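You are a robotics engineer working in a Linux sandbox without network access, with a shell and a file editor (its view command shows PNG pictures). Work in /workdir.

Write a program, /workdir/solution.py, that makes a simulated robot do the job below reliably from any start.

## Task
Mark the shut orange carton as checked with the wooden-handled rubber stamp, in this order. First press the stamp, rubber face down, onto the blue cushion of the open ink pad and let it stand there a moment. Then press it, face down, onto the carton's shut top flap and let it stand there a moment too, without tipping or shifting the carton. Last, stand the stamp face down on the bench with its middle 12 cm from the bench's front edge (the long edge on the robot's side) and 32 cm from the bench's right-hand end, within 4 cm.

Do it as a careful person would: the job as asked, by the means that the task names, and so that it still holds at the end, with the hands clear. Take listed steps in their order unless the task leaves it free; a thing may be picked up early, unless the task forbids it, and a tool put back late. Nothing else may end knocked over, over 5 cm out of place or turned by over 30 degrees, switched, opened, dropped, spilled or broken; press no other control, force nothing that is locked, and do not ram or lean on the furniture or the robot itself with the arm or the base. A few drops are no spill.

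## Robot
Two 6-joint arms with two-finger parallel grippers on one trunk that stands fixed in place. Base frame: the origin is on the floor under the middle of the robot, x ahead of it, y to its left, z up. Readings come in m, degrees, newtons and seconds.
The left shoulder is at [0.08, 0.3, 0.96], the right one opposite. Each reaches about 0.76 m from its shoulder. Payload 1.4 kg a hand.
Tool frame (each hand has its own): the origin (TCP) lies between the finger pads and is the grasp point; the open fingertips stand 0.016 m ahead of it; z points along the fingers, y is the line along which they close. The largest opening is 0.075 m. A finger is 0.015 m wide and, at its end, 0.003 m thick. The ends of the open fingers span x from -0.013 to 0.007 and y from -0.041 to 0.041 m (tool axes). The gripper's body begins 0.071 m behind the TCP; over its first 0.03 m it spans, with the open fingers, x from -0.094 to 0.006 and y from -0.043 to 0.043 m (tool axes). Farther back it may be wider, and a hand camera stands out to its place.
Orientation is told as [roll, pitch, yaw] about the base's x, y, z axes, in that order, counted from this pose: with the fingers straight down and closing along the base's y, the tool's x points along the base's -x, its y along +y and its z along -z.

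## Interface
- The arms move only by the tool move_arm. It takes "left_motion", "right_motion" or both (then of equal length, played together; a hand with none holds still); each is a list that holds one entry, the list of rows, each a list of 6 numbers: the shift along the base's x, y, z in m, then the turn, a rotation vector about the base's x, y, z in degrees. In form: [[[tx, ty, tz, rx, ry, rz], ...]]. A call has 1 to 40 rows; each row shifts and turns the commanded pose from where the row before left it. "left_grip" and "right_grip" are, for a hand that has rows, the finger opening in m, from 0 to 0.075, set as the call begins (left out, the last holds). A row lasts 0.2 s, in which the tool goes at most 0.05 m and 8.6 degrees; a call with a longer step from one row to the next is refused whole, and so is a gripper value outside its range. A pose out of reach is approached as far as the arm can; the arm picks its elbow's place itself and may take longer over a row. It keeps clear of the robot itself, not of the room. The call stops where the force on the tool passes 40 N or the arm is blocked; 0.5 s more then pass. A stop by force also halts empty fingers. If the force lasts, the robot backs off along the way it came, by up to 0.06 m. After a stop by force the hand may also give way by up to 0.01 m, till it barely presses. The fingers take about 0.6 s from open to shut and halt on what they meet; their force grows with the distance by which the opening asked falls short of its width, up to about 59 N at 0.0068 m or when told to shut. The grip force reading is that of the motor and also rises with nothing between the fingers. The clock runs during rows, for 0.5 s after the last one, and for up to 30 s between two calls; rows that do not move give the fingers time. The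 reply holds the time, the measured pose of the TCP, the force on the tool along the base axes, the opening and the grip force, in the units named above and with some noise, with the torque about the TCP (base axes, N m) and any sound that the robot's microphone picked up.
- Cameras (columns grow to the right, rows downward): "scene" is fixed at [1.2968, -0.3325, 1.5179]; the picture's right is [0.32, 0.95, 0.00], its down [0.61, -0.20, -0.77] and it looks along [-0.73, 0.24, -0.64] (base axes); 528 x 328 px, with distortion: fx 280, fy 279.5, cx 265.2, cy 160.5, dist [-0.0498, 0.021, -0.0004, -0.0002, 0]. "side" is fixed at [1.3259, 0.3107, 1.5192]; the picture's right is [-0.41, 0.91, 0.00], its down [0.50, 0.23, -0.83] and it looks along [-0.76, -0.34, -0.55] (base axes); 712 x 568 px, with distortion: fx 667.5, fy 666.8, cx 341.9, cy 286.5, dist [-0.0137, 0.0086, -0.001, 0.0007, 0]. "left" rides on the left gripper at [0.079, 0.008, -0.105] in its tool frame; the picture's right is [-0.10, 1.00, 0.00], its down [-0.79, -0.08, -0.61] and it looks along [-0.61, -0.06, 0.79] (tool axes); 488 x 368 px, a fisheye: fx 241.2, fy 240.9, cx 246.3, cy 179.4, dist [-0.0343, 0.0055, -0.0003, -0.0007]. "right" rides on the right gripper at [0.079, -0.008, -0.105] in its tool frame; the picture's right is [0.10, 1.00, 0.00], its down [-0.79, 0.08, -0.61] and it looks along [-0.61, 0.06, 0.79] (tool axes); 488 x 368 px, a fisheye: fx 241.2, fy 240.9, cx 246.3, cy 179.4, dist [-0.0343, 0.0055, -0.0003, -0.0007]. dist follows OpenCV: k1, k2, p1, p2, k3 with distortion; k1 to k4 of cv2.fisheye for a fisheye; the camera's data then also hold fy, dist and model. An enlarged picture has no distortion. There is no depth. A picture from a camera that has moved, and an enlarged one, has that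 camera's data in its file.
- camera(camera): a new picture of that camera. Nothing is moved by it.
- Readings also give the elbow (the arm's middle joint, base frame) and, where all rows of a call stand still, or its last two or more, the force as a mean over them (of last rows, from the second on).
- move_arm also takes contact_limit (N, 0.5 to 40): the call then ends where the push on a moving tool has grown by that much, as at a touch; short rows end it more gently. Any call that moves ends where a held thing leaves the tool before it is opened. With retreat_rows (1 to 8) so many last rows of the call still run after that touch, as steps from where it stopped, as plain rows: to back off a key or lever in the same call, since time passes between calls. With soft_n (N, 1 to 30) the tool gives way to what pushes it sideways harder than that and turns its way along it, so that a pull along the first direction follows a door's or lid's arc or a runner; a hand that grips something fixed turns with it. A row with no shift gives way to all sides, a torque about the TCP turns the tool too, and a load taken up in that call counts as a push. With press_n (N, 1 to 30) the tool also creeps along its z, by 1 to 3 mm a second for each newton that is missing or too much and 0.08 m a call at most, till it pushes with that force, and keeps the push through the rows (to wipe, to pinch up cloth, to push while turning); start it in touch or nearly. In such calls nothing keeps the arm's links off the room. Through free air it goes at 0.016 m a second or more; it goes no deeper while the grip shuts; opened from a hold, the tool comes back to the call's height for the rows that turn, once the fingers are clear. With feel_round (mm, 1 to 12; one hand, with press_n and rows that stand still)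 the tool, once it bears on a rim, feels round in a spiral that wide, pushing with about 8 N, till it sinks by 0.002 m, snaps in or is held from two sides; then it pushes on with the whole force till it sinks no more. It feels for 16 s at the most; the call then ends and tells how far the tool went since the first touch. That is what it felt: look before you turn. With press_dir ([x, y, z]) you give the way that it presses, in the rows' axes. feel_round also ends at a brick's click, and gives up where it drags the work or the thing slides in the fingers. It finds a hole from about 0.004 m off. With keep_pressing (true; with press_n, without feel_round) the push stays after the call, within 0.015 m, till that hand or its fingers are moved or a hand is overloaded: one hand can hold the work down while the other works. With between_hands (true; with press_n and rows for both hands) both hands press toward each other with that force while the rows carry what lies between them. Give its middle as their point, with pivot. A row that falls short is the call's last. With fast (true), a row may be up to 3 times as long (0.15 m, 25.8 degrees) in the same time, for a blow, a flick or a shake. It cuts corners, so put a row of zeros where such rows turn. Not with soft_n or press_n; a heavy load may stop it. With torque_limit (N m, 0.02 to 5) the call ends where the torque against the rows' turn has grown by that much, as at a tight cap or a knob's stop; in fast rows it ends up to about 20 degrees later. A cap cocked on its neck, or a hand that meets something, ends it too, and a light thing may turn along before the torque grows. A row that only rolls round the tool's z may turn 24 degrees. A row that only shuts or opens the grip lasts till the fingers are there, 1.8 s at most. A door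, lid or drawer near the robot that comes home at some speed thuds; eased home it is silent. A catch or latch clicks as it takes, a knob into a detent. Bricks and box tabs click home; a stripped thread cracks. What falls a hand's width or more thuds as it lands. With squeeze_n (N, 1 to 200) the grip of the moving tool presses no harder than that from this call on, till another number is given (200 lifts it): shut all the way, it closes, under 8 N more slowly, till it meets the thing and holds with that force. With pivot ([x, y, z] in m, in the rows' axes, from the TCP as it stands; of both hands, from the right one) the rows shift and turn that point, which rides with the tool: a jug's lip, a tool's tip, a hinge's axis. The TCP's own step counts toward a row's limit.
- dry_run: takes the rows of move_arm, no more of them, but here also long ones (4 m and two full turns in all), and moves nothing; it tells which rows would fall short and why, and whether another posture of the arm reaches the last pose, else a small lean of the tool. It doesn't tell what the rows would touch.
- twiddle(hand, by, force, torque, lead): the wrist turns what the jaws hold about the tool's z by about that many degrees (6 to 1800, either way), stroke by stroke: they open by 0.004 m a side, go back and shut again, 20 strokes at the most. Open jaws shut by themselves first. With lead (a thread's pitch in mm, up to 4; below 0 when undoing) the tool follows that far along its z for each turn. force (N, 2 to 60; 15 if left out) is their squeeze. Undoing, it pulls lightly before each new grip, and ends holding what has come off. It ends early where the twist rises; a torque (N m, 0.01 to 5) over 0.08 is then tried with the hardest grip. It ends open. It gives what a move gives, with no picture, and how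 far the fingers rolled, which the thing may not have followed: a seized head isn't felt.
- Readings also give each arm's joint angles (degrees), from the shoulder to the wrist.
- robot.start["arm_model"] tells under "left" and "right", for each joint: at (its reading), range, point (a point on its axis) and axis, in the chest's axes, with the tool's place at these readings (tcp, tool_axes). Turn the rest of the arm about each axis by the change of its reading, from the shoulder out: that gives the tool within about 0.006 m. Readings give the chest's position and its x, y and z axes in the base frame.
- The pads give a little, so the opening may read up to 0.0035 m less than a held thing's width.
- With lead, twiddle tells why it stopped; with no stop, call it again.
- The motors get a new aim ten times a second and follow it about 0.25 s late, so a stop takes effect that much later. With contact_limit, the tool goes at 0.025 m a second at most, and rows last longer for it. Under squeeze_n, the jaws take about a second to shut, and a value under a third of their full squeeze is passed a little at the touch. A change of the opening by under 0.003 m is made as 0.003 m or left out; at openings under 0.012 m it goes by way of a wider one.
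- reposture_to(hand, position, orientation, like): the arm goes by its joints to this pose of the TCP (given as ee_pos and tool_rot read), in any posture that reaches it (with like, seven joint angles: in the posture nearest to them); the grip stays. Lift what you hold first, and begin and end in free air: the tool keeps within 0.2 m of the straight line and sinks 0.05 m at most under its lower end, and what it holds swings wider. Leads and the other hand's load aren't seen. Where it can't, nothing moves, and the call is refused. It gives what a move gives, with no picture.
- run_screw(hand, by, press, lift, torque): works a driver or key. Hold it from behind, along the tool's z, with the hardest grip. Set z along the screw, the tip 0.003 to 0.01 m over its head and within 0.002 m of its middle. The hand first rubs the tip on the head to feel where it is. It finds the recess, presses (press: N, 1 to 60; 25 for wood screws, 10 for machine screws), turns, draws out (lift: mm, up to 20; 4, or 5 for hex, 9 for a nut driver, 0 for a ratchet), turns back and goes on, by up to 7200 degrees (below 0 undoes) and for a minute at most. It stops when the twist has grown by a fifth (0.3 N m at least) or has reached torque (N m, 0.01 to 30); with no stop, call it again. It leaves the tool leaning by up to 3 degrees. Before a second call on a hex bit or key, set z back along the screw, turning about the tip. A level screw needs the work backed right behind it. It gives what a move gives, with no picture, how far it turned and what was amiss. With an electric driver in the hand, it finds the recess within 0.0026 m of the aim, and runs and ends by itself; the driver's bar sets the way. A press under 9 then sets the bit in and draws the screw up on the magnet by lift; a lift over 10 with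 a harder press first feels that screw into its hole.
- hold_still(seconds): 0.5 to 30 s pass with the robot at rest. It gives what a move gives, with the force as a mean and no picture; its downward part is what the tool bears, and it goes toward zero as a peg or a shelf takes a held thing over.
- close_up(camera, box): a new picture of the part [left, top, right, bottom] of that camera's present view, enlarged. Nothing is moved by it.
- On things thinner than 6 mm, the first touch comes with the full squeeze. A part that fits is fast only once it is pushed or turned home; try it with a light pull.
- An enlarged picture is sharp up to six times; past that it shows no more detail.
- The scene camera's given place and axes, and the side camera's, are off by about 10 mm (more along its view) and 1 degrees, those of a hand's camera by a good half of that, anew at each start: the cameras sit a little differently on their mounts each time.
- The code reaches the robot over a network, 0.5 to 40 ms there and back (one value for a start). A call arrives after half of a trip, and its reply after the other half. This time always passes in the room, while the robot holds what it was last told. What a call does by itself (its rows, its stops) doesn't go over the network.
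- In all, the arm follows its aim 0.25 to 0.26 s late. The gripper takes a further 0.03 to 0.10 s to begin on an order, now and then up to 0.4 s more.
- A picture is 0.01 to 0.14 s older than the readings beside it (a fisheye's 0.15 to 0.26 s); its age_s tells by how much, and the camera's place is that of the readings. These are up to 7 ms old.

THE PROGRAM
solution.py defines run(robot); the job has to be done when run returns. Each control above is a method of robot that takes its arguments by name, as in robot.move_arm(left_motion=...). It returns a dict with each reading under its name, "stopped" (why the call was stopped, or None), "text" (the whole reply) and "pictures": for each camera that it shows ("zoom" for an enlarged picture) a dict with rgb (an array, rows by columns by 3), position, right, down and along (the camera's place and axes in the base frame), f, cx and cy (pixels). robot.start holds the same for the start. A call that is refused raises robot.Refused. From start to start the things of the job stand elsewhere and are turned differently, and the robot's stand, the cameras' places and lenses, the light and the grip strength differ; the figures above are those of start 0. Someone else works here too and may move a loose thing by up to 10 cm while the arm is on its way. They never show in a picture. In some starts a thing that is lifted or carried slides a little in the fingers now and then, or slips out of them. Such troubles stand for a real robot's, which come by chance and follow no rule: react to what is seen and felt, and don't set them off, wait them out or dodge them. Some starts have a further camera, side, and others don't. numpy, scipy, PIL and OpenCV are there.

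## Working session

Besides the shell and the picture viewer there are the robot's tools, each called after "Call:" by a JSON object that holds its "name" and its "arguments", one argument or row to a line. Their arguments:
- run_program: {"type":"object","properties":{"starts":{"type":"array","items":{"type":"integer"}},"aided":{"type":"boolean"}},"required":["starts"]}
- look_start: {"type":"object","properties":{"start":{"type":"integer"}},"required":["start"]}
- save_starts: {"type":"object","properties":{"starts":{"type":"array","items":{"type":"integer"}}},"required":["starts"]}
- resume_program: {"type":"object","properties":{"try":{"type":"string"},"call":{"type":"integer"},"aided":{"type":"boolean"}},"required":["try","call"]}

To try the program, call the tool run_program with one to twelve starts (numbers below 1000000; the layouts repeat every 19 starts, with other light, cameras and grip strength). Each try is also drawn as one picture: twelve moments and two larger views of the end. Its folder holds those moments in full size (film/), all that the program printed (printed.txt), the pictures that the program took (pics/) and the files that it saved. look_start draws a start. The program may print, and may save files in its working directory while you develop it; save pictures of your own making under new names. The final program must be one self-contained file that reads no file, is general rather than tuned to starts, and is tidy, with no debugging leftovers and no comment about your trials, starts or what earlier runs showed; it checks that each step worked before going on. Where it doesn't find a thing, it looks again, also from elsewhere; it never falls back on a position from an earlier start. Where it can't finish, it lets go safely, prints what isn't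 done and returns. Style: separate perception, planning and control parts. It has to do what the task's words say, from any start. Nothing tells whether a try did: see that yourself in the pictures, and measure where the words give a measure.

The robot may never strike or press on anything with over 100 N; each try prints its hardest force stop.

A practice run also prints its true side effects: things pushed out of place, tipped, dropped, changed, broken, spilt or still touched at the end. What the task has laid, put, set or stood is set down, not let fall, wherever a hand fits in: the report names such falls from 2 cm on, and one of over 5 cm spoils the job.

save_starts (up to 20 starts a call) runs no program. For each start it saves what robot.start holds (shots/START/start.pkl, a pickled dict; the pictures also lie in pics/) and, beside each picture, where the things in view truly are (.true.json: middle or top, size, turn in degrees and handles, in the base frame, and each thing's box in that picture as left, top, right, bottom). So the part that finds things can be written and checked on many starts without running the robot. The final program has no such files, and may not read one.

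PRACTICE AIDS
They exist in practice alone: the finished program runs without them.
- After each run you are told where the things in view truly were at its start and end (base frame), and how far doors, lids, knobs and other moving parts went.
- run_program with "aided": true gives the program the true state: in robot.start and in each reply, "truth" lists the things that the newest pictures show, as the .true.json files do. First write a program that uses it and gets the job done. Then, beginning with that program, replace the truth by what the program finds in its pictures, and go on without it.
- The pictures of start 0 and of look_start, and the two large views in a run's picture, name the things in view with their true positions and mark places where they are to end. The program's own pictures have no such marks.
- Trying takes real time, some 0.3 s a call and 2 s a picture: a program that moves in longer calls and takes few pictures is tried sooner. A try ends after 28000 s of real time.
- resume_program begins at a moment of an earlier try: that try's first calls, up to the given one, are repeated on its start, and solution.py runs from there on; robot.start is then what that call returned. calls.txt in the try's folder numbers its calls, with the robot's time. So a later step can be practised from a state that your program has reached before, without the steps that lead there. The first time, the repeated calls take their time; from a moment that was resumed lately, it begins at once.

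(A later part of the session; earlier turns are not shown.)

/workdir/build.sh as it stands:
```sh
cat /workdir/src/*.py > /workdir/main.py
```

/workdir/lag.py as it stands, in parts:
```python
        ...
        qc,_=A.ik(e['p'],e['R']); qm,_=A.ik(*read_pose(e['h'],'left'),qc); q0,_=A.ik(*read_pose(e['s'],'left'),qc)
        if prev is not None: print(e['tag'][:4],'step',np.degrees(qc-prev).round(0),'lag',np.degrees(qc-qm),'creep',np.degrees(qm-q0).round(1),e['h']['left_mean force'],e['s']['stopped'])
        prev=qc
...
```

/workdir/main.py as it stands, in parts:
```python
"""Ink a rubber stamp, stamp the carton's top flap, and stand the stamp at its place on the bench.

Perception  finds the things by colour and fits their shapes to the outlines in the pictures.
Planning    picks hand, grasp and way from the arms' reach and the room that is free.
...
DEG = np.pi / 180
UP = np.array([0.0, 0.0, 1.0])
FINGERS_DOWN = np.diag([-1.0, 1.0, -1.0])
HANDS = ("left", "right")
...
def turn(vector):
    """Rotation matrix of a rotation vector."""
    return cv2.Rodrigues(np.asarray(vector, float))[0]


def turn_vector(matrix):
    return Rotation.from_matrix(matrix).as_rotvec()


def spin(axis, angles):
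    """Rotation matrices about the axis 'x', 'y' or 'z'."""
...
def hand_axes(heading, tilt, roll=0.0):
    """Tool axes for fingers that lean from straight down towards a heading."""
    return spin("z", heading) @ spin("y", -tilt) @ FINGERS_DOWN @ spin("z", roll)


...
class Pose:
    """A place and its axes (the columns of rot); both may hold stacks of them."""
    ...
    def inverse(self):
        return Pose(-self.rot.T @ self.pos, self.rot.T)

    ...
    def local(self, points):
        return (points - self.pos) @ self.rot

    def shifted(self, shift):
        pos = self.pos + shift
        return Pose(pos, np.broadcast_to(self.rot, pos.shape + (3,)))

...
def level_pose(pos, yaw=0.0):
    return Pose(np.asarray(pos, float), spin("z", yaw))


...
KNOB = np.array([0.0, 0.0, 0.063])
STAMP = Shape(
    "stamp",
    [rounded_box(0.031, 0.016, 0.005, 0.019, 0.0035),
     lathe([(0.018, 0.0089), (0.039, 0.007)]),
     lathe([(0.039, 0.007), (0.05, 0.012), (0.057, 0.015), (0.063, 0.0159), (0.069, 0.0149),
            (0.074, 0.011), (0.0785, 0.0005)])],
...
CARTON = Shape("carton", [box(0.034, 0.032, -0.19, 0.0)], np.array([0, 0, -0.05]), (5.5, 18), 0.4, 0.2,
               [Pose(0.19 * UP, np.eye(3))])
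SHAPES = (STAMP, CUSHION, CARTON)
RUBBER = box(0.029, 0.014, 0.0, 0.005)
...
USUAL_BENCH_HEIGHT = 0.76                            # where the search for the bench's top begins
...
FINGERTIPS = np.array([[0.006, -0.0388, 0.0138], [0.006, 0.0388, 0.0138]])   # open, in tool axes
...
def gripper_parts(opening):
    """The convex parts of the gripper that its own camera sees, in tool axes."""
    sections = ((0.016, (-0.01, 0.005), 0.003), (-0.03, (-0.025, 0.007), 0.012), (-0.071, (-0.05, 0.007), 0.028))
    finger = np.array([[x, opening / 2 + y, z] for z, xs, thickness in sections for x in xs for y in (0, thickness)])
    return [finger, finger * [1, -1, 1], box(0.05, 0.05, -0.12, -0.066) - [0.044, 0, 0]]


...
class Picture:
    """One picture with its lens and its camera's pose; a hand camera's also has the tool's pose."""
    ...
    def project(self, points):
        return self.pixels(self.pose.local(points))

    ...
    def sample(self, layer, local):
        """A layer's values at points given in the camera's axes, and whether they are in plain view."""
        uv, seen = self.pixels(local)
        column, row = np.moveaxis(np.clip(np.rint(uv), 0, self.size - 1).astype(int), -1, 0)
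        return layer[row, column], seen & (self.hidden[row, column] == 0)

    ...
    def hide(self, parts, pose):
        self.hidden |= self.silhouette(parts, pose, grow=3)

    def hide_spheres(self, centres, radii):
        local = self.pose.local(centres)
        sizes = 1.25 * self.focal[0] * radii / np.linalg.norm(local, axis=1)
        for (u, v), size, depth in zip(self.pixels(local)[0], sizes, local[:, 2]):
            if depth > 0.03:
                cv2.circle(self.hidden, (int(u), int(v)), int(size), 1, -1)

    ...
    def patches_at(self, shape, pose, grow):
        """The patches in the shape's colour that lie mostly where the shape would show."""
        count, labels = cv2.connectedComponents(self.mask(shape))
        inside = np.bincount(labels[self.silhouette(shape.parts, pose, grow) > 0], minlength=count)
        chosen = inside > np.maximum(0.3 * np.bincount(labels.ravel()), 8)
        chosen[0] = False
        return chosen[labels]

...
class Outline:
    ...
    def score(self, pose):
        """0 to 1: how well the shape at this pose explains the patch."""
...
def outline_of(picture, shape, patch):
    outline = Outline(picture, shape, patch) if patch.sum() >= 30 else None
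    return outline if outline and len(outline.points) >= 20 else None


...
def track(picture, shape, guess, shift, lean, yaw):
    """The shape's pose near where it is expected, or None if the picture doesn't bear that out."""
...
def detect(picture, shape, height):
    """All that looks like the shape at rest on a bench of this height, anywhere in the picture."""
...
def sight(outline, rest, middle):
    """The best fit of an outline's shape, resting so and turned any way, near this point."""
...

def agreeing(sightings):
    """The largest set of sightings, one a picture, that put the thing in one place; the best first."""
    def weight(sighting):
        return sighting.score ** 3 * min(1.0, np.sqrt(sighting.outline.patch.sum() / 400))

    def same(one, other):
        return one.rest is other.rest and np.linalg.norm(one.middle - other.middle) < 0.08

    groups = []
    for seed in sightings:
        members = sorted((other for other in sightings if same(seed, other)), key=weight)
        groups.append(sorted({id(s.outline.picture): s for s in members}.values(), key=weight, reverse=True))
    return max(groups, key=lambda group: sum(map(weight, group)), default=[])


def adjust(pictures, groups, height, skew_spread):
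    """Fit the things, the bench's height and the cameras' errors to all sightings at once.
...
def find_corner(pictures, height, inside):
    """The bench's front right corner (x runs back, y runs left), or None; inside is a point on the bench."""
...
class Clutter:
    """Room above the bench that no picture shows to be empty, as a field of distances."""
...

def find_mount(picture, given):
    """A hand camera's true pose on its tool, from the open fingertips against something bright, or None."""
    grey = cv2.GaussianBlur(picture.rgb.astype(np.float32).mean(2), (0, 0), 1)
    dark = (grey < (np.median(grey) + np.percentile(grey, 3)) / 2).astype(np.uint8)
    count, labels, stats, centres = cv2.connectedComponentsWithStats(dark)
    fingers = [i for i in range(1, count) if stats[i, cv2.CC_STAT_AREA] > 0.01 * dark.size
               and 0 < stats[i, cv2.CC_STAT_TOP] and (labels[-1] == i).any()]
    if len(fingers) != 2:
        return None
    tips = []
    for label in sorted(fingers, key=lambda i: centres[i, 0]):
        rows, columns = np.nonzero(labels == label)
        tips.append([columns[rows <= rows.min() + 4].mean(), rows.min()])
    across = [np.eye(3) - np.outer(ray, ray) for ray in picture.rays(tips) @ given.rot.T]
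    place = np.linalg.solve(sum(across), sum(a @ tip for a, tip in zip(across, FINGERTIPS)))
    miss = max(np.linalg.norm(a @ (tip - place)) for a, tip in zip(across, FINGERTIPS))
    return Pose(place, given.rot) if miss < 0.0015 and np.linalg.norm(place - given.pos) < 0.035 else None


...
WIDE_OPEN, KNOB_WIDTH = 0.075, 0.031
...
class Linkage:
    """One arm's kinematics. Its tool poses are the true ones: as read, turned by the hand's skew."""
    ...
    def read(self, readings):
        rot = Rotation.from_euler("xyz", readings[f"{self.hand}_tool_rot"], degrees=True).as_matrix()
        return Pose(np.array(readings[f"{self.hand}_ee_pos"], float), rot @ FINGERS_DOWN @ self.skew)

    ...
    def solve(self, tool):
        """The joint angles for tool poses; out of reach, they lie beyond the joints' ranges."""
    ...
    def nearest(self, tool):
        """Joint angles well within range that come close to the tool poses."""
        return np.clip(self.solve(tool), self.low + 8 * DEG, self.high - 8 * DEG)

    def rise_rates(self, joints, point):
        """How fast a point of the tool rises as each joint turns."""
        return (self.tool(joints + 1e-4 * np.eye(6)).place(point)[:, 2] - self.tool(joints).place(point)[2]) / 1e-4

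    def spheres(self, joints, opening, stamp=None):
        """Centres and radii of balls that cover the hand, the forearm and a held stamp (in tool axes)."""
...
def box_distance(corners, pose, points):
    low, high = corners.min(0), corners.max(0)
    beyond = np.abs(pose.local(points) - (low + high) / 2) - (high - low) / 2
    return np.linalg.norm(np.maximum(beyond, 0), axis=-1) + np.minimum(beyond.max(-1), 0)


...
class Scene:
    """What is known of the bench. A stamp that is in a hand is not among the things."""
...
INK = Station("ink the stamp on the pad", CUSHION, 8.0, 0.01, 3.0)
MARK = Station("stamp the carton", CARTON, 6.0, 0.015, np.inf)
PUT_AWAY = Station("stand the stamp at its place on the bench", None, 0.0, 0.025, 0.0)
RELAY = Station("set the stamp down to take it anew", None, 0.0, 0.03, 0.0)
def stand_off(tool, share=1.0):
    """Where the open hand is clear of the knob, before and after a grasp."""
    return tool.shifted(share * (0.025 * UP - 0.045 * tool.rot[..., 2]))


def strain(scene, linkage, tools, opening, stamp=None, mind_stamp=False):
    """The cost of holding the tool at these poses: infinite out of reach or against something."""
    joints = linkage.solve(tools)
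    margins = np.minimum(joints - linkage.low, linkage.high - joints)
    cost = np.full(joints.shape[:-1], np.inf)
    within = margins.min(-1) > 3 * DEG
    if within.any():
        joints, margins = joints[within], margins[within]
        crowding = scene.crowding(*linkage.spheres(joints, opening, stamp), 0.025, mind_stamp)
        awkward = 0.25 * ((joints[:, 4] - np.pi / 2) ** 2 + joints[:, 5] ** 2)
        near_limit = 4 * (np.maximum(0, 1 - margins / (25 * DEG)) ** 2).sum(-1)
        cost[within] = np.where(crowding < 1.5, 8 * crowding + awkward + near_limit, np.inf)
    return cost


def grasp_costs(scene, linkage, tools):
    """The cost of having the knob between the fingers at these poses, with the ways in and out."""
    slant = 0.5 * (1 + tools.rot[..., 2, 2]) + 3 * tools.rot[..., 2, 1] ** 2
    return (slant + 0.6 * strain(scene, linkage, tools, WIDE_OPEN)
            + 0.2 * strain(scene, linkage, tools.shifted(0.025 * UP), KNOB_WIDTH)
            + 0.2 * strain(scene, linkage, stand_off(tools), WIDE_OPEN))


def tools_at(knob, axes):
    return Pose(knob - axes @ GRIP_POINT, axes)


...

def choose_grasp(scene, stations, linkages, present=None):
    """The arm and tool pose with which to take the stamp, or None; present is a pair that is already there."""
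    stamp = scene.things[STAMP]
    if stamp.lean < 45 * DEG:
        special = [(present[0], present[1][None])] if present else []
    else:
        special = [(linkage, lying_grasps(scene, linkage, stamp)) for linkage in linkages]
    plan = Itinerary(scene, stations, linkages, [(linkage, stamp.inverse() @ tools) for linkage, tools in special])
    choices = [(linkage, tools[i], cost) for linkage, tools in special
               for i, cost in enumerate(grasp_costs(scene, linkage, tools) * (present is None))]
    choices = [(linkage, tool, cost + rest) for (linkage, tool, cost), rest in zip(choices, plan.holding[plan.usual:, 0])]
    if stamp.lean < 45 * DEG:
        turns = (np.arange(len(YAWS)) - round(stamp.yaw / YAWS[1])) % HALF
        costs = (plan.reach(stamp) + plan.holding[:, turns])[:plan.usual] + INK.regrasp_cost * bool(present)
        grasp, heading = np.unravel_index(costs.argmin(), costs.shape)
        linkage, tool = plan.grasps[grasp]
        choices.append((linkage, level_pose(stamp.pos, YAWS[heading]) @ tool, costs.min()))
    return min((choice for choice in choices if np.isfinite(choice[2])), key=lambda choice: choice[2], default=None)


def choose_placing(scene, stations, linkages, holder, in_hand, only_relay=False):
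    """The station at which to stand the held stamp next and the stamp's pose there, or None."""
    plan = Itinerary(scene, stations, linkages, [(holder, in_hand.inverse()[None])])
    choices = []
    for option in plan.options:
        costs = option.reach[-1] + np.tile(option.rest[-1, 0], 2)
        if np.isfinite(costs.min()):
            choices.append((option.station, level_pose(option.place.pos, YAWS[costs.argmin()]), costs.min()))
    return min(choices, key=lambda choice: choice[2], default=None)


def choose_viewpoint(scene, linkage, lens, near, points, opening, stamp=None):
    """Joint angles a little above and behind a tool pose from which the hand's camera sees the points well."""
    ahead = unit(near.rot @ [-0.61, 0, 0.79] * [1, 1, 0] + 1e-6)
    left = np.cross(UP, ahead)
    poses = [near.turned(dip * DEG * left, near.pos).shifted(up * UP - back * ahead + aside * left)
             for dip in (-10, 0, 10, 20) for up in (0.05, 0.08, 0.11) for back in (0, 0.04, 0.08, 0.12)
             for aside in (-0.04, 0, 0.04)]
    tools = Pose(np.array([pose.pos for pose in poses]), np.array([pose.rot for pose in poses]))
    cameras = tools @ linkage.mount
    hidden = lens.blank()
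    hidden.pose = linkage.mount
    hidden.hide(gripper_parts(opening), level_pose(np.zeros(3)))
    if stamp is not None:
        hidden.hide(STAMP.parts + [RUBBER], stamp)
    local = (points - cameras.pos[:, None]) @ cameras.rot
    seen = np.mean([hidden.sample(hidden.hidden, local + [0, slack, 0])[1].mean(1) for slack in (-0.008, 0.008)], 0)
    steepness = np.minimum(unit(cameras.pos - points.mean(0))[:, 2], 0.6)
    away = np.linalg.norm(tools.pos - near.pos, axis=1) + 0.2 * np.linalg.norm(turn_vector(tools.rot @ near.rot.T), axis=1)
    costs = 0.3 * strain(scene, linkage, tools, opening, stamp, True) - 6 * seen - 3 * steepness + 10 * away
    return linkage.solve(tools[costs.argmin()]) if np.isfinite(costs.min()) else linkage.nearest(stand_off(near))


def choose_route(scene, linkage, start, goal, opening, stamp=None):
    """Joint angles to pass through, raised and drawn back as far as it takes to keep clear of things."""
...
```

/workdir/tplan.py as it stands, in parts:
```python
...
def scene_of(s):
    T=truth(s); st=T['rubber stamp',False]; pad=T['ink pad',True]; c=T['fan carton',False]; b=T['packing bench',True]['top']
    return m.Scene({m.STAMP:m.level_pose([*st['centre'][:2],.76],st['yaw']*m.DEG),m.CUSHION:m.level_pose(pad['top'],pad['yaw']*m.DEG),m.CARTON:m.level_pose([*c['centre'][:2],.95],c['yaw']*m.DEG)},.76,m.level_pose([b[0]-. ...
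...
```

```bash
cd /workdir && python - <<'E'
s=open('src/c_planning.py').read()
s=s.replace('''def choose_viewpoint(scene, linkage, lens, near, points, opening, stamp=None):
    """Joint angles a little above and behind a tool pose from which the hand's camera sees the points well."""''','''def choose_viewpoint(scene, linkage, near, points, picture, opening, stamp):
    """Joint angles, a little above and behind a tool pose, from which the hand's camera sees the points well.

    The picture, any one of that camera, tells which pixels the hand and its load hide.
    """''')
s=s.replace('''    hidden = lens.blank()
    hidden.pose = linkage.mount
    hidden.hide(gripper_parts(opening), level_pose(np.zeros(3)))
    if stamp is not None:
        hidden.hide(STAMP.parts + [RUBBER], stamp)
''','')
s=s.replace("hidden.sample(hidden.hidden,","picture.sample(picture.hidden,")
s=s.replace(", holder, in_hand, only_relay=False)",", holder, in_hand)")
s=s.replace('''    slant = 0.5 * (1 + tools.rot[..., 2, 2]) + 3 * tools.rot[..., 2, 1] ** 2
''','''    slant = 0.6 * (1 + tools.rot[..., 2, 2]) + 3 * tools.rot[..., 2, 1] ** 2
''')
s=s.replace('''        crowding = scene.crowding(*linkage.spheres(joints, opening, stamp), 0.025, mind_stamp)
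''','''        centres, radii = linkage.spheres(joints, opening, stamp)
        crowding = scene.crowding(centres, radii, 0.025, mind_stamp)
        carton_gap = (box_distance(CARTON.parts[0], scene.things[CARTON], centres) - radii).min(-1)
        wary = 2.5 * np.maximum(0, 1 - carton_gap / 0.15) ** 2
''').replace("8 * crowding + awkward + near_limit","8 * crowding + wary + awkward + near_limit")
open('src/c_planning.py','w').write(s)
E
cat > src/d_control.py <<'E'
# ======================================================================================
# Control
# ======================================================================================

STIFFNESS = np.array([80.0, 80.0, 80.0, 10.0, 10.0, 10.0])            # of the joints, N m a radian
FRICTION = np.array([0.15, 0.45, 0.35, 0.35, 0.28, 0.28]) * DEG       # a joint trails its aim by this at least
ROW_SHIFT, ROW_TURN, MOST_ROWS = 0.045, 8 * DEG, 40
SQUEEZE, TOUCH = 40.0, 3.5                           # newtons
LET_GO = 0.052                                       # the opening that leaves the knob free
MOMENT = 2.0                                         # seconds
MOST_SETBACKS = 10

# Hand poses above all that stands on the bench: position, heading and tilt in degrees.
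PARKED = {"left": ((0.27, 0.44, 1.07), 30, 20), "right": ((0.27, -0.44, 1.07), -30, 20)}
FACING_WALL = {"left": [((0.45, 0.18, 1.1), -20, 65), ((0.42, 0.33, 1.14), 5, 80), ((0.4, 0.1, 1.14), -45, 75)],
               "right": [((0.42, -0.33, 1.12), -5, 65), ((0.45, -0.18, 1.14), 20, 80), ((0.38, -0.42, 1.14), -35, 75)]}
LOOKOUTS = {"left": [((0.34, 0.22, 1.07), -20, 14), ((0.4, 0.17, 1.11), -25, 27)],
            "right": [((0.3, -0.3, 1.07), 10, 14), ((0.35, -0.22, 1.11), 30, 25)]}
MORE_LOOKOUTS = {"left": [((0.38, 0.38, 1.1), 10, 22), ((0.46, 0.04, 1.12), -20, 35)],
                 "right": [((0.4, -0.36, 1.1), 15, 22), ((0.33, -0.04, 1.1), 35, 22)]}


class Setback(Exception):
    """A step went otherwise than meant. The job then looks round and goes on from what it finds."""


class Arm:
    """Moves one arm by its joint angles, and keeps track of what it was last told."""

    def __init__(self, robot, hand):
        self.robot, self.hand = robot, hand
        self.linkage = Linkage(robot.start, hand)
        self.readings = robot.start
        self.aim, self.aim_is_exact = self.joints, False
        self.stamp = None                            # a held stamp's pose in tool axes

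    @property
    def tool(self):
        return self.linkage.read(self.readings)

    @property
    def joints(self):
        return self.linkage.solve(self.tool)

    @property
    def opening(self):
        return self.readings[f"{self.hand}_gripper_width"]

    @property
    def face_height(self):
        return (self.tool @ self.stamp).pos[2]

    def posed(self, position, heading, tilt):
        return self.linkage.nearest(Pose(np.array(position), hand_axes(heading * DEG, tilt * DEG) @ self.linkage.skew))

    def picture(self, data):
        picture = Picture(data, self.tool @ self.linkage.mount, self.hand, self.tool)
        picture.hide(gripper_parts(self.opening), self.tool)
        return picture

    def look(self):
        return self.picture(self.robot.camera(camera=self.hand)["pictures"][self.hand])

    def check(self):
        stopped = self.readings["stopped"]
        if stopped:
            self.aim, self.aim_is_exact = self.joints, False
        if self.stamp is not None and self.opening < 0.01:
            self.stamp = None
            raise Setback("the stamp has slipped out of the fingers")
        if stopped:
            raise Setback(f"the {self.hand} arm was stopped: {stopped}")

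    def play(self, rows, **options):
        for first in range(0, len(rows), MOST_ROWS):
            self.readings = self.robot.move_arm(
                **{f"{self.hand}_motion": [rows[first:first + MOST_ROWS].tolist()]}, **options)
            self.check()

    def move(self, *waypoints, pace=1.0):
        """Pass through these joint angles, easing in and out."""
        def steps(joints):
            tools = self.linkage.tool(joints)
            return np.diff(tools.pos, axis=0), turn_vector(tools.rot[1:] @ np.swapaxes(tools.rot[:-1], 1, 2))

        corners = np.vstack([self.aim, *waypoints])
        path = np.linspace(corners[:-1], corners[1:], 20, axis=1).reshape(-1, 6)
        shifts, turns = steps(path)
        effort = np.hypot(np.linalg.norm(shifts, axis=1) / ROW_SHIFT, np.linalg.norm(turns, axis=1) / ROW_TURN)
        effort = np.r_[0, np.cumsum(effort + 1e-9)]
        phase = np.linspace(0, 1, 2 + int(1.5 * effort[-1] / pace))
        eased = effort[-1] * phase ** 2 * (3 - 2 * phase)
        shifts, turns = steps(np.array([np.interp(eased, effort, angles) for angles in path.T]).T)
        self.aim = corners[-1]
        self.play(np.vstack([np.c_[shifts, turns / DEG], np.zeros(6)]))

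    def make_aim_exact(self):
        """Rows are steps from the robot's own aim, which only an absolute move makes known. For free air."""
        if not self.aim_is_exact:
            tool = self.linkage.tool(self.aim)
            turned = Rotation.from_matrix(tool.rot @ self.linkage.skew.T @ FINGERS_DOWN).as_euler("xyz", degrees=True)
            self.readings = self.robot.reposture_to(hand=self.hand, position=tool.pos.tolist(), orientation=turned.tolist(),
                                                    like=np.insert(self.aim / DEG, 2, 0).tolist())
            self.aim_is_exact = True
            self.check()

    def lead(self, goal):
        """The aim that brings the joints to these angles against their friction."""
        way = np.sign(goal - self.joints)
        lag = np.clip(way * (self.aim - self.joints), FRICTION, 4 * FRICTION)
        return np.where(np.abs(goal - self.joints) > 0.07 * DEG, goal + way * lag, self.aim)

    def reach(self, tool, within=0.002, pace=0.3):
        """Bring the tool itself, not just its aim, to a pose close by."""
        goal = self.linkage.solve(tool)
        if (goal < self.linkage.low - 2 * DEG).any() or (goal > self.linkage.high).any():
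            raise Setback(f"the {self.hand} arm can't reach far enough")
        for _ in range(3):
            miss = self.tool.inverse() @ tool
            if np.linalg.norm(miss.pos * [0.7, 1, 0.7]) < within and np.linalg.norm(turn_vector(miss.rot)) < DEG:
                break
            self.move(self.lead(goal), pace=pace)

    def rise(self, height, pace=0.4):
        """Go straight up, as far as the arm's reach allows."""
        self.move(*self.linkage.nearest(self.tool.shifted(np.outer([0.3, 1], height * UP))), pace=pace)

    def open(self, opening):
        self.stamp = None
        self.play(np.zeros((3, 6)), **{f"{self.hand}_grip": opening})

    def shut(self):
        self.play(np.zeros((8, 6)), **{f"{self.hand}_grip": 0.0}, squeeze_n=SQUEEZE)

    def wait(self, seconds):
        self.readings = self.robot.hold_still(seconds=seconds)
        self.check()

    def yielding(self):
        """The change of aim with which the stamp presses one newton harder straight down, and how far
        that would lower it in free air. Merely aiming lower would also shove it sideways."""
        rates = self.linkage.rise_rates(self.joints, self.stamp.pos)
        return -rates / STIFFNESS, (rates ** 2 / STIFFNESS).sum()

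    def bears(self):
        """Whether the held stamp stands on something: it takes a light push without sinking."""
        per_newton, give = self.yielding()
        start, count = self.face_height, int(np.ceil(TOUCH * give / 0.006))
        primed = self.lead(self.joints + 0.3 * per_newton)
        for force in np.linspace(0, TOUCH, count + 1)[1:]:
            self.move(primed + force * per_newton, pace=0.2)
            if start - self.face_height > 0.006:
                return False
        return True

    def touch_down(self, tool, gap, deepest):
        """Lower the stamp from a gap above where this tool pose would set it, till it bears."""
        face = (tool @ self.stamp).pos[2]
        while gap > -deepest:
            self.reach(tool.shifted(gap * UP), pace=0.2)
            if self.bears():
                return
            gap = min(self.face_height - face + 0.001, gap - 0.003)
        raise Setback("there is nothing under the stamp")

    def press(self, force):
        """Press the standing stamp down for a moment, then ease off."""
        per_newton, _ = self.yielding()
        if force > TOUCH:
            self.move(self.aim + (force - TOUCH) * per_newton, pace=0.3)
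            self.wait(MOMENT)
        self.move(self.joints + 0.4 * per_newton, pace=0.4)


class Job:
    def __init__(self, robot):
        self.robot = robot
        self.arms = {hand: Arm(robot, hand) for hand in HANDS}
        self.linkages = [arm.linkage for arm in self.arms.values()]
        self.scene = Scene({}, USUAL_BENCH_HEIGHT)
        self.todo = [INK, MARK, PUT_AWAY]
        self.busy = None                             # the arm that holds the stamp or has its fingers round it

    @property
    def holding(self):
        return self.busy is not None and self.busy.stamp is not None

    # ---- getting about

    def travel(self, arm, goal):
        route = choose_route(self.scene, arm.linkage, arm.aim, goal, arm.opening, arm.stamp)
        arm.move(*route, pace=1.0 if arm.stamp is None else 0.7)

    def park(self, arm):
        goal = arm.posed(*PARKED[arm.hand])
        if np.abs(goal - arm.aim).max() > DEG:
            self.travel(arm, goal)
        arm.make_aim_exact()

    def withdraw(self):
        """Take the open hand away from the standing stamp."""
        arm, self.busy = self.busy, None
        arm.open(WIDE_OPEN)
        arm.move(*(arm.linkage.nearest(stand_off(arm.tool, share)) for share in (0.3, 0.7, 1.3)), pace=0.4)

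    # ---- looking

    def calibrate(self, arm):
        """Find from the fingertips where the hand's camera truly sits."""
        for pose in FACING_WALL[arm.hand]:
            self.travel(arm, arm.posed(*pose))
            uv, _ = arm.picture(self.robot.start["pictures"][arm.hand]).project(arm.tool.place(FINGERTIPS))
            data = self.zoom(arm.hand, uv.min(0) - [35, 45], uv.max(0) + [35, 50])
            mount = find_mount(Picture(data), arm.linkage.mount)
            if mount:
                arm.linkage.mount = mount
                return
        print(f"The {arm.hand} camera's place could not be checked.")

    def zoom(self, camera, top_left, bottom_right):
        box = [int(edge) for edge in (*top_left, *bottom_right)]
        return self.robot.close_up(camera=camera, box=box)["pictures"]["zoom"]

    def look_round(self, thorough):
        """Pictures of the whole bench from both hands and, with the arms parked, from the fixed cameras."""
        pictures = []
        for hand, arm in sorted(self.arms.items(), key=lambda entry: entry[1].aim_is_exact and self.parked(entry[1])):
            for pose in LOOKOUTS[hand] + MORE_LOOKOUTS[hand] * thorough:
                self.travel(arm, arm.posed(*pose))
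                pictures.append(arm.look())
                if arm.stamp is not None:
                    pictures[-1].hide(STAMP.parts + [RUBBER], arm.tool @ arm.stamp)
            self.park(arm)
        for camera in sorted(set(self.robot.start["pictures"]) - set(HANDS)):
            whole = Picture(self.robot.start["pictures"][camera])
            uv = np.clip(whole.project(box(0.34, 0.4, 0.0, 0.2) + [0.54, 0.04, self.scene.height])[0], 0, whole.size - 1)
            pictures.append(Picture(self.zoom(camera, uv.min(0), uv.max(0))))
            for arm in self.arms.values():
                pictures[-1].hide_spheres(*arm.linkage.spheres(arm.joints, arm.opening, arm.stamp))
        return pictures

    def parked(self, arm):
        return np.abs(arm.posed(*PARKED[arm.hand]) - arm.aim).max() < DEG

    def survey(self):
        """Find the things and the bench's corner anew; if one is missing, look from more places."""
        shapes = [shape for shape in SHAPES if shape is not STAMP or not self.holding]
        for thorough in (False, True):
            pictures = self.look_round(thorough)
            groups = {shape: agreeing([sighting for picture in pictures
                                       for sighting in detect(picture, shape, self.scene.height)]) for shape in shapes}
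            missing = [shape.name for shape in shapes if len(groups[shape]) < (1 if thorough else 2)]
            if missing:
                continue
            things, height, skews = adjust(pictures, groups, self.scene.height, (1 if self.scene.corner else 3) * DEG)
            corner = self.scene.corner or find_corner(pictures, height, things[CARTON].pos)
            if corner:
                self.scene = Scene(things, height, corner, Clutter(pictures, height))
                for linkage in self.linkages:
                    linkage.skew = linkage.skew @ turn(skews[linkage.hand])
                return
            missing = ["bench's corner"]
        raise Setback(f"can't see the {' or the '.join(missing)}")

    def relocate(self, picture, shape, doubt):
        """Put a thing where a close picture shows it, which has to be about where it was."""
        was = self.scene.things[shape]
        seen = track(picture, shape, was, doubt, 1.5 * DEG, 6 * DEG)
        anchor = KNOB if shape is STAMP else np.zeros(3)
        if seen is None or np.linalg.norm(seen.place(anchor) - was.place(anchor)) > 0.035:
            raise Setback(f"the {shape.name} isn't where it was")
        tipped = turn_vector(seen.rot @ was.rot.T)
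        if np.linalg.norm(tipped[:2]) > 12 * DEG:
            raise Setback(f"the {shape.name} is askew")
        rot = spin("z", tipped[2]) @ was.rot
        self.scene.things[shape] = Pose(seen.place(anchor) - rot @ anchor, rot)

    def look_with_stamp(self, arm):
        """A picture with the held stamp masked out, once it has shown how the stamp now sits in the fingers."""
        picture = arm.look()
        expected = arm.tool @ arm.stamp
        seen = (track(picture, STAMP, expected, 0.004, 3 * DEG, 5 * DEG)
                or track(picture, STAMP, expected, 0.02, 25 * DEG, 40 * DEG))
        if seen is None:
            raise Setback("the stamp can't be made out in the fingers")
        arm.stamp = arm.tool.inverse() @ seen
        picture.hide(STAMP.parts + [RUBBER], seen)
        return picture

    def go_and_see(self, arm, near, shape):
        """Go near a tool pose to where the hand's camera has a good view of a thing."""
        corners = np.vstack(shape.parts)
        points = self.scene.things[shape].place(corners[corners[:, 2] > -0.01][::1 + len(corners) // 30])
        picture = arm.picture(self.robot.start["pictures"][arm.hand])
        if arm.stamp is not None:
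            picture.hide(STAMP.parts + [RUBBER], arm.tool @ arm.stamp)
        self.travel(arm, choose_viewpoint(self.scene, arm.linkage, near, points, picture, arm.opening, arm.stamp))
        self.relocate(arm.look() if arm.stamp is None else self.look_with_stamp(arm), shape, 0.012)

    # ---- handling the stamp

    def approach(self, arm, tool):
        """Bring the open fingers round the knob, by sight."""
        from_knob = tool.shifted(-self.scene.things[STAMP].place(KNOB))

        def goal():
            return from_knob.shifted(self.scene.things[STAMP].place(KNOB))

        self.go_and_see(arm, tool, STAMP)
        arm.reach(stand_off(goal()), within=0.006, pace=0.5)
        self.relocate(arm.look(), STAMP, 0.006)
        self.busy = arm
        arm.reach(goal())
        self.relocate(arm.look(), STAMP, 0.004)
        return goal()

    def take(self):
        """Grasp the stamp's knob in the way that suits the stations ahead, and lift it."""
        stamp, arm = self.scene.things[STAMP], self.busy
        present = arm and (arm.linkage, tools_at(stamp.place(KNOB), arm.tool.rot))
        choice = choose_grasp(self.scene, self.todo, self.linkages, present)
        if choice is None:
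            raise Setback("no grasp leads on from where the stamp is")
        linkage, tool, _ = choice
        if not (arm and linkage is arm.linkage and np.allclose(tool.rot, arm.tool.rot)):
            if arm:
                self.withdraw()
            if arm and linkage is not arm.linkage:
                self.park(arm)
            arm = self.arms[linkage.hand]
            tool = self.approach(arm, tool)
        arm.reach(tool, within=0.0015)
        before = arm.tool.inverse() @ self.scene.things[STAMP]
        arm.shut()
        if abs(arm.opening - KNOB_WIDTH) > 0.007:
            raise Setback("the fingers have missed the knob")
        arm.stamp = before.shifted([0, -before.place(KNOB)[1], 0])
        del self.scene.things[STAMP]
        arm.rise(0.045)
        self.look_with_stamp(arm)

    def line_up(self, arm, station, stamp):
        """Hold the stamp level a little above its place, by sight. Returns the tool pose that would set it down."""
        turned = stamp.yaw - station.place(self.scene).yaw

        def goal():
            place = station.place(self.scene) if station.thing else stamp
            return level_pose(place.pos, place.yaw + turned if station.thing else stamp.yaw) @ arm.stamp.inverse()

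        if station.thing:
            self.go_and_see(arm, goal(), station.thing)
        else:
            self.travel(arm, arm.linkage.nearest(goal().shifted(0.05 * UP)))
        for _ in range(4):
            before = goal()
            arm.reach(before.shifted(0.025 * UP), within=0.004, pace=0.4)
            picture = self.look_with_stamp(arm)
            if station.thing:
                self.relocate(picture, station.thing, 0.005)
            change = before.inverse() @ goal()
            if np.linalg.norm(change.pos) < 0.008 and np.linalg.norm(turn_vector(change.rot)) < 6 * DEG:
                return goal()
        raise Setback("the stamp won't come to rest over its place")

    def put(self):
        """Stand the held stamp at the next station, or on a free spot for another grasp, and let go of it."""
        arm = self.busy
        choice = choose_placing(self.scene, self.todo, self.linkages, arm.linkage, arm.stamp)
        if choice is None:
            raise Setback("the stamp can't be stood anywhere with this grasp")
        station, stamp, _ = choice
        tool = self.line_up(arm, station, stamp)
        arm.touch_down(tool, *((0.004, 0.012) if station.thing else (0.012, 0.03)))
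        arm.press(station.force)
        self.scene.things[STAMP] = level_pose((arm.tool @ arm.stamp).pos, (arm.tool @ arm.stamp).yaw)
        arm.open(LET_GO)
        arm.wait(MOMENT)
        self.relocate(arm.look(), STAMP, 0.004)
        if station is not RELAY:
            if np.linalg.norm((self.scene.things[STAMP].pos - station.place(self.scene).pos)[:2]) > station.leeway:
                print(f"Once more, as the stamp stands off the middle: {station.task}.")
            else:
                self.todo.remove(station)

    # ---- the whole

    def get_clear(self):
        """Out of whatever a setback has left the hand in."""
        if self.holding:
            self.busy.rise(0.05)
        elif self.busy:
            self.withdraw()

    def check_result(self):
        self.withdraw()
        self.survey()
        stamp = self.scene.things[STAMP]
        miss = np.linalg.norm((stamp.pos - PUT_AWAY.place(self.scene).pos)[:2])
        if stamp.lean > 10 * DEG or miss > PUT_AWAY.leeway:
            self.todo.append(PUT_AWAY)

    def run(self):
        for hand, arm in self.arms.items():
            arm.rise(0.14, pace=0.8)
            self.calibrate(arm)
            self.park(arm)
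        for _ in range(MOST_SETBACKS):
            try:
                self.get_clear()
                self.survey()
                for _ in range(8):
                    if not self.holding:
                        self.take()
                    self.put()
                    if not self.todo:
                        self.check_result()
                    if not self.todo:
                        print("The carton is stamped, and the stamp stands at its place.")
                        return
            except Setback as setback:
                print(f"Setback: {setback}.")
        print("Not done: " + "; ".join(station.task for station in self.todo) + ".")


def run(robot):
    Job(robot).run()
E
sh build.sh
cat > devrun.py <<'E'
"""Development wrapper: logs calls, prints beliefs against the truth (aided)."""
import pickle, time, traceback, numpy as np, cv2
import main as m
np.set_printoptions(precision=1,suppress=True,linewidth=170)
class Tap:
    def __init__(s,robot): s._r=robot; s.start=robot.start; s.Refused=robot.Refused; s.log=[]; s.truth=None; s.n=0; s.t=0
    def __getattr__(s,name):
        f=getattr(s._r,name)
        def g(**k):
            r=f(**k); s.n+=1; s.log.append((name,k,r)); s.t=r.get('time_s',s.t)
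            if r.get('stopped'): print('   STOPPED',s.n,r['stopped'])
            for line in r['text'].split('\n'):
                if 'sound' in line.lower() or 'heard' in line.lower(): print('   SOUND',s.n,line[:150])
            if r.get('truth') and r.get('pictures'): s.truth=r['truth']
            return r
        return g
def tr(tap,name,key):
    T=tap.truth; T=T.get('things',[]) if isinstance(T,dict) else (T or [])
    for t in T:
        if t['name']==name and key in t: return t
def run(robot,save=True):
    tap=Tap(robot); job=m.Job(tap); marks=[]
    def say(*a): print(f'[{tap.n:3d} {tap.t:5.1f}]',*a)
    def wrap(owner,name,after):
        f=getattr(owner,name)
        def g(*a,**k):
            r=f(*a,**k); after(r,*a,**k); return r
        setattr(owner,name,g)
    def desc(L,t): return f"{L.hand} tilt {np.degrees(np.arccos(-t.rot[2,2])):.0f} q {np.round(L.solve(t)/m.DEG)}"
    wrap(m,'choose_grasp',lambda r,*a:say('grasp',r and (desc(r[0],r[1]),round(float(r[2]),1))))
    wrap(m,'choose_placing',lambda r,sc,st,Ls,L,ih:say('placing',r and (r[0].task[:9],100*r[1].pos,desc(L,r[1]@ih.inverse()),round(float(r[2]),1))))
    def on_track(r,pic,shape,guess,*a):
        marks.append(dict(n=tap.n,shape=shape.name,guess=(guess.pos,guess.rot),cam=(pic.pose.pos,pic.pose.rot),tool=(pic.tool.pos,pic.tool.rot),hidden=np.packbits(pic.hidden),seen=r and (r.pos,r.rot),args=a))
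        if r is None: say('  track',shape.name,'NONE'); return
        o=m.outline_of(pic,shape,pic.patches_at(shape,r,3)); x=''
        t=tr(tap,*{'stamp':('rubber stamp','centre'),'ink pad':('ink pad','top'),'carton':('fan carton','centre')}[shape.name])
        if t:
            c=r.place({'stamp':[0,0,.039],'ink pad':[0,0,0],'carton':[0,0,-.095]}[shape.name])
            x=f"| vs truth {1000*(c-t.get('centre',t.get('top')))} yaw {(r.yaw/m.DEG-t['yaw']+90)%180-90:.0f} truetilt {t.get('tilt')}"
        say('  track',shape.name,'d',1000*(r.pos-guess.pos),'rot',m.turn_vector(r.rot@guess.rot.T)/m.DEG,'lean',round(r.lean/m.DEG,1),'sc',o and round(float(o.score(r)),2),x)
    wrap(m,'track',on_track)
    def on_survey(r,j):
        sc=j.scene; say('survey h',round(sc.height,4),'corner',1000*sc.corner.pos[:2],round(sc.corner.yaw/m.DEG,1),{s.name:(1000*p.pos[:2],round(p.yaw/m.DEG),round(p.lean/m.DEG)) for s,p in sc.things.items()},[m.turn_vector(L.skew)/m.DEG for L in j.linkages])
    wrap(m.Job,'survey',on_survey)
    wrap(m,'agreeing',lambda r,*a:len(r)<3 and say('few sightings',len(r),r and r[0].outline.shape.name))
    wrap(m,'find_mount',lambda r,p,g:say('mount',r and 1000*(r.pos-g.pos)))
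    f=m.Arm.bears
    def bears(a):
        p=a.tool@a.stamp; r=f(a); q=a.tool@a.stamp; say('  bears',r,'from',1000*p.pos,'lean',round(p.lean/m.DEG,1),'moved',1000*(q.pos-p.pos),a.readings[a.hand+'_force']); return r
    m.Arm.bears=bears
    w=m.Arm.wait
    def wait(a,s):
        w(a,s); say('  wait F',a.readings.get(a.hand+'_mean force'),'tcp',1000*a.tool.pos,'w',a.opening)
    m.Arm.wait=wait
    wrap(m.Arm,'shut',lambda r,a:say('  shut',a.opening,a.readings[a.hand+'_gripper_force'],'knob in tool',1000*a.tool.local(job.scene.things[m.STAMP].place(m.KNOB))))
    t0=time.process_time()
    try: job.run()
    except Exception: traceback.print_exc(); print(traceback.format_exc())
    say('END cpu',round(time.process_time()-t0,1))
    if save: pickle.dump(dict(start=robot.start,log=tap.log,marks=marks),open('log.pkl','wb'))
E
cat > solution.py <<'E'
import sys; sys.path.insert(0,'/workdir')
from devrun import run
E
python -c "import main"
```

```text
(no output)
```

Call:
{"name": "run_program", "arguments": {
  "starts": [0],
  "aided": true
}}

```text
start 0: the program ran to its end; ended at 186 s after 116 calls; force stops 0; side effects: none; picture: runs/008_start0/film.png
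truly, at the start (base frame, m): rubber stamp middle [0.396, 0.196, 0.799], turned 32.0 degrees; ink pad top [0.606, 0.03, 0.774], turned -74.0 degrees; carton flap middle [0.447, -0.11, 0.95], turned to -0.0 degrees (shut 0.0, open 150.0); packing bench top [0.61, 0.05, 0.76], turned -90.0 degrees; fan carton middle [0.45, -0.11, 0.855], turned -90.0 degrees; trim strip middle [0.615, 0.29, 0.801], turned 0.0 degrees; finished hand fan middle [0.626, 0.29, 0.783], turned 0.0 degrees; trim strip middle [0.615, 0.465, 0.801], turned 0.0 degrees; finished hand fan middle [0.626, 0.465, 0.783], turned 0.0 degrees; batch card middle [0.62, -0.12, 0.76], turned -90.0 degrees; fan head middle [0.714, 0.29, 0.788], turned to 0.0 degrees (shut 0.0, open 80.0); ink pad middle [0.641, 0.04, 0.768], turned -74.0 degrees; fan head middle [0.714, 0.465, 0.788], turned to 0.0 degrees (shut 0.0, open 80.0); battery cell middle [0.755, 0.395, 0.792], turned -90.0 degrees; battery cell middle [0.782, 0.388, 0.792], turned -90.0 degrees; handle shell middle [0.765, 0.475, 0.766], turned -86.0 degrees
truly, at the end (base frame, m): rubber stamp middle [0.379, 0.062, 0.799], turned -50.0 degrees; ink pad top [0.606, 0.03, 0.774], turned -74.0 degrees; carton flap middle [0.447, -0.11, 0.95], turned to -0.0 degrees (shut 0.0, open 150.0); packing bench top [0.61, 0.05, 0.76], turned -90.0 degrees; fan carton middle [0.45, -0.11, 0.855], turned -90.0 degrees; trim strip middle [0.615, 0.465, 0.801], turned 0.0 degrees
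truly, parts that move: carton flap turns from 0 (shut) to 150 (open) degrees: -0 at the start, -0 to -0 on the way, -0 at the end; fan head turns from 0 (shut) to 80 (open) degrees: 0 at the start, 0 to 0 on the way, 0 at the end; fan head turns from 0 (shut) to 80 (open) degrees: 0 at the start, 0 to 0 on the way, 0 at the end; fan head turns from 0 (shut) to 80 (open) degrees: 0 at the start, 0 to 0 on the way, 0 at the end; fan impeller turns from 0 (shut) to 360 (open) degrees: 0 at the start, 0 to 0 on the way, 0 at the end
2.7 sc 0.67 | vs truth [ 0.6 -8.4 -2.4] yaw 1 truetilt 3
[ 60  99.0] placing ('stamp the', array([ 45.2, -10.9,  95.1]), 'left tilt 48 q [ 50.  35.  61.  41. 112.  34.]', 1.8)
[ 62 105.8]   track stamp d [ 4.1 -2.7 -1.7] rot [-2.6 -1.6  0.5] lean 1.3 sc 0.56 | vs truth [11.6 -0.2 -2.3] yaw 1 truetilt 1
[ 62 105.8]   track carton d [1.7 0.6 2.8] rot [-0.5  0.5 -1.1] lean 0.7 sc 1.0 | vs truth [2.9 0.5 3.4] yaw -0 truetilt 0
[ 64 108.0]   track stamp d [-3.6  2.1  1.4] rot [ 1.8  2.  -1.7] lean 3.2 sc 0.63 | vs truth [ 7.8 -0.8 -1.7] yaw -1 truetilt 2
[ 64 108.0]   track carton d [-1.8 -0.3  1.9] rot [-0.5  0.5 -0.6] lean 0.7 sc 1.0 | vs truth [1.2 0.2 5.3] yaw -1 truetilt 0
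[ 68 114.0]   bears False from [ 449.6 -107.2  958.7] lean 0.5 moved [-4.1  3.6 -7.6] [1.8, -2.3, 3.5]
[ 75 122.8]   bears True from [ 451.2 -108.6  951.8] lean 0.2 moved [ 0.3 -0.4 -1.8] [2.5, -3.2, 6.4]
[ 77 126.8]   wait F [-0.38, 1.48, 5.71] tcp [ 445.2 -106.2 1010.7] w 0.0297
[ 80 133.1]   wait F [0.07, -0.04, -0.23] tcp [ 446.2 -105.3 1013. ] w 0.0517
[ 81 133.1]   track stamp d [ 0.3 -0.  -0.2] rot [0.7 0.3 0.8] lean 0.8 sc 0.7 | vs truth [ 9.9 -0.3 -1.5] yaw 0 truetilt 0
[ 81 133.1] grasp ('left tilt 48 q [ 51.  36.  59.  41. 113.  33.]', 0.4)
[ 84 138.5]   shut 0.0291 34.9 knob in tool [-5.5  0.   2.5]
[ 86 140.0]   track stamp d [ 8.8 -4.2 -3.3] rot [-2.1 -2.9  1.2] lean 3.5 sc 0.73 | vs truth [16.8 -2.2 -6. ] yaw 2 truetilt 0
[ 86 140.0] placing ('stand the', array([38.6,  5.2, 76.1]), 'left tilt 45 q [ 30.  18. 131.  -9.  70. -13.]', 0.4)
[ 89 147.3]   track stamp d [-4.5  7.   4.9] rot [ 1.8  0.8 -1.1] lean 2.0 sc 0.57 | vs truth [ 5.3 -7.5 -5.3] yaw 1 truetilt 4
[ 91 150.6]   bears False from [384.2  50.5 772.4] lean 0.4 moved [-12.3   8.1 -10.5] [-1.1, -0.2, 1.2]
[ 94 155.5]   bears False from [387.9  51.9 763.1] lean 0.4 moved [-7.5  6.2 -7.1] [-5.4, 1.7, 2.7]
[ 98 160.6]   bears True from [384.6  51.3 756.4] lean 0.3 moved [-1.6  1.6 -1.5] [1.0, -0.3, 4.4]
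[101 165.7]   wait F [1.27, -0.46, 0.34] tcp [381.3  56.8 816.2] w 0.052
[102 165.7]   track stamp d [-1.8  3.2  0.6] rot [ 0.2  0.3 -1.6] lean 0.3 sc 0.65 | vs truth [ 3.3 -6.1 -3.8] yaw -1 truetilt 0
[116 186.3] survey h 0.76 corner [ 266.  -268.2] 0.0 {'stamp': (array([380.5,  66.1]), 125, 0), 'ink pad': (array([603.4,  29.8]), 106, 0), 'carton': (array([ 450.8, -107.8]), 91, 0)} [array([ 0.9, -0.4,  1.5]), array([-1.3, -0.5, -0.5])]
The carton is stamped, and the stamp stands at its place.
[116 186.3] END cpu 10.6
```

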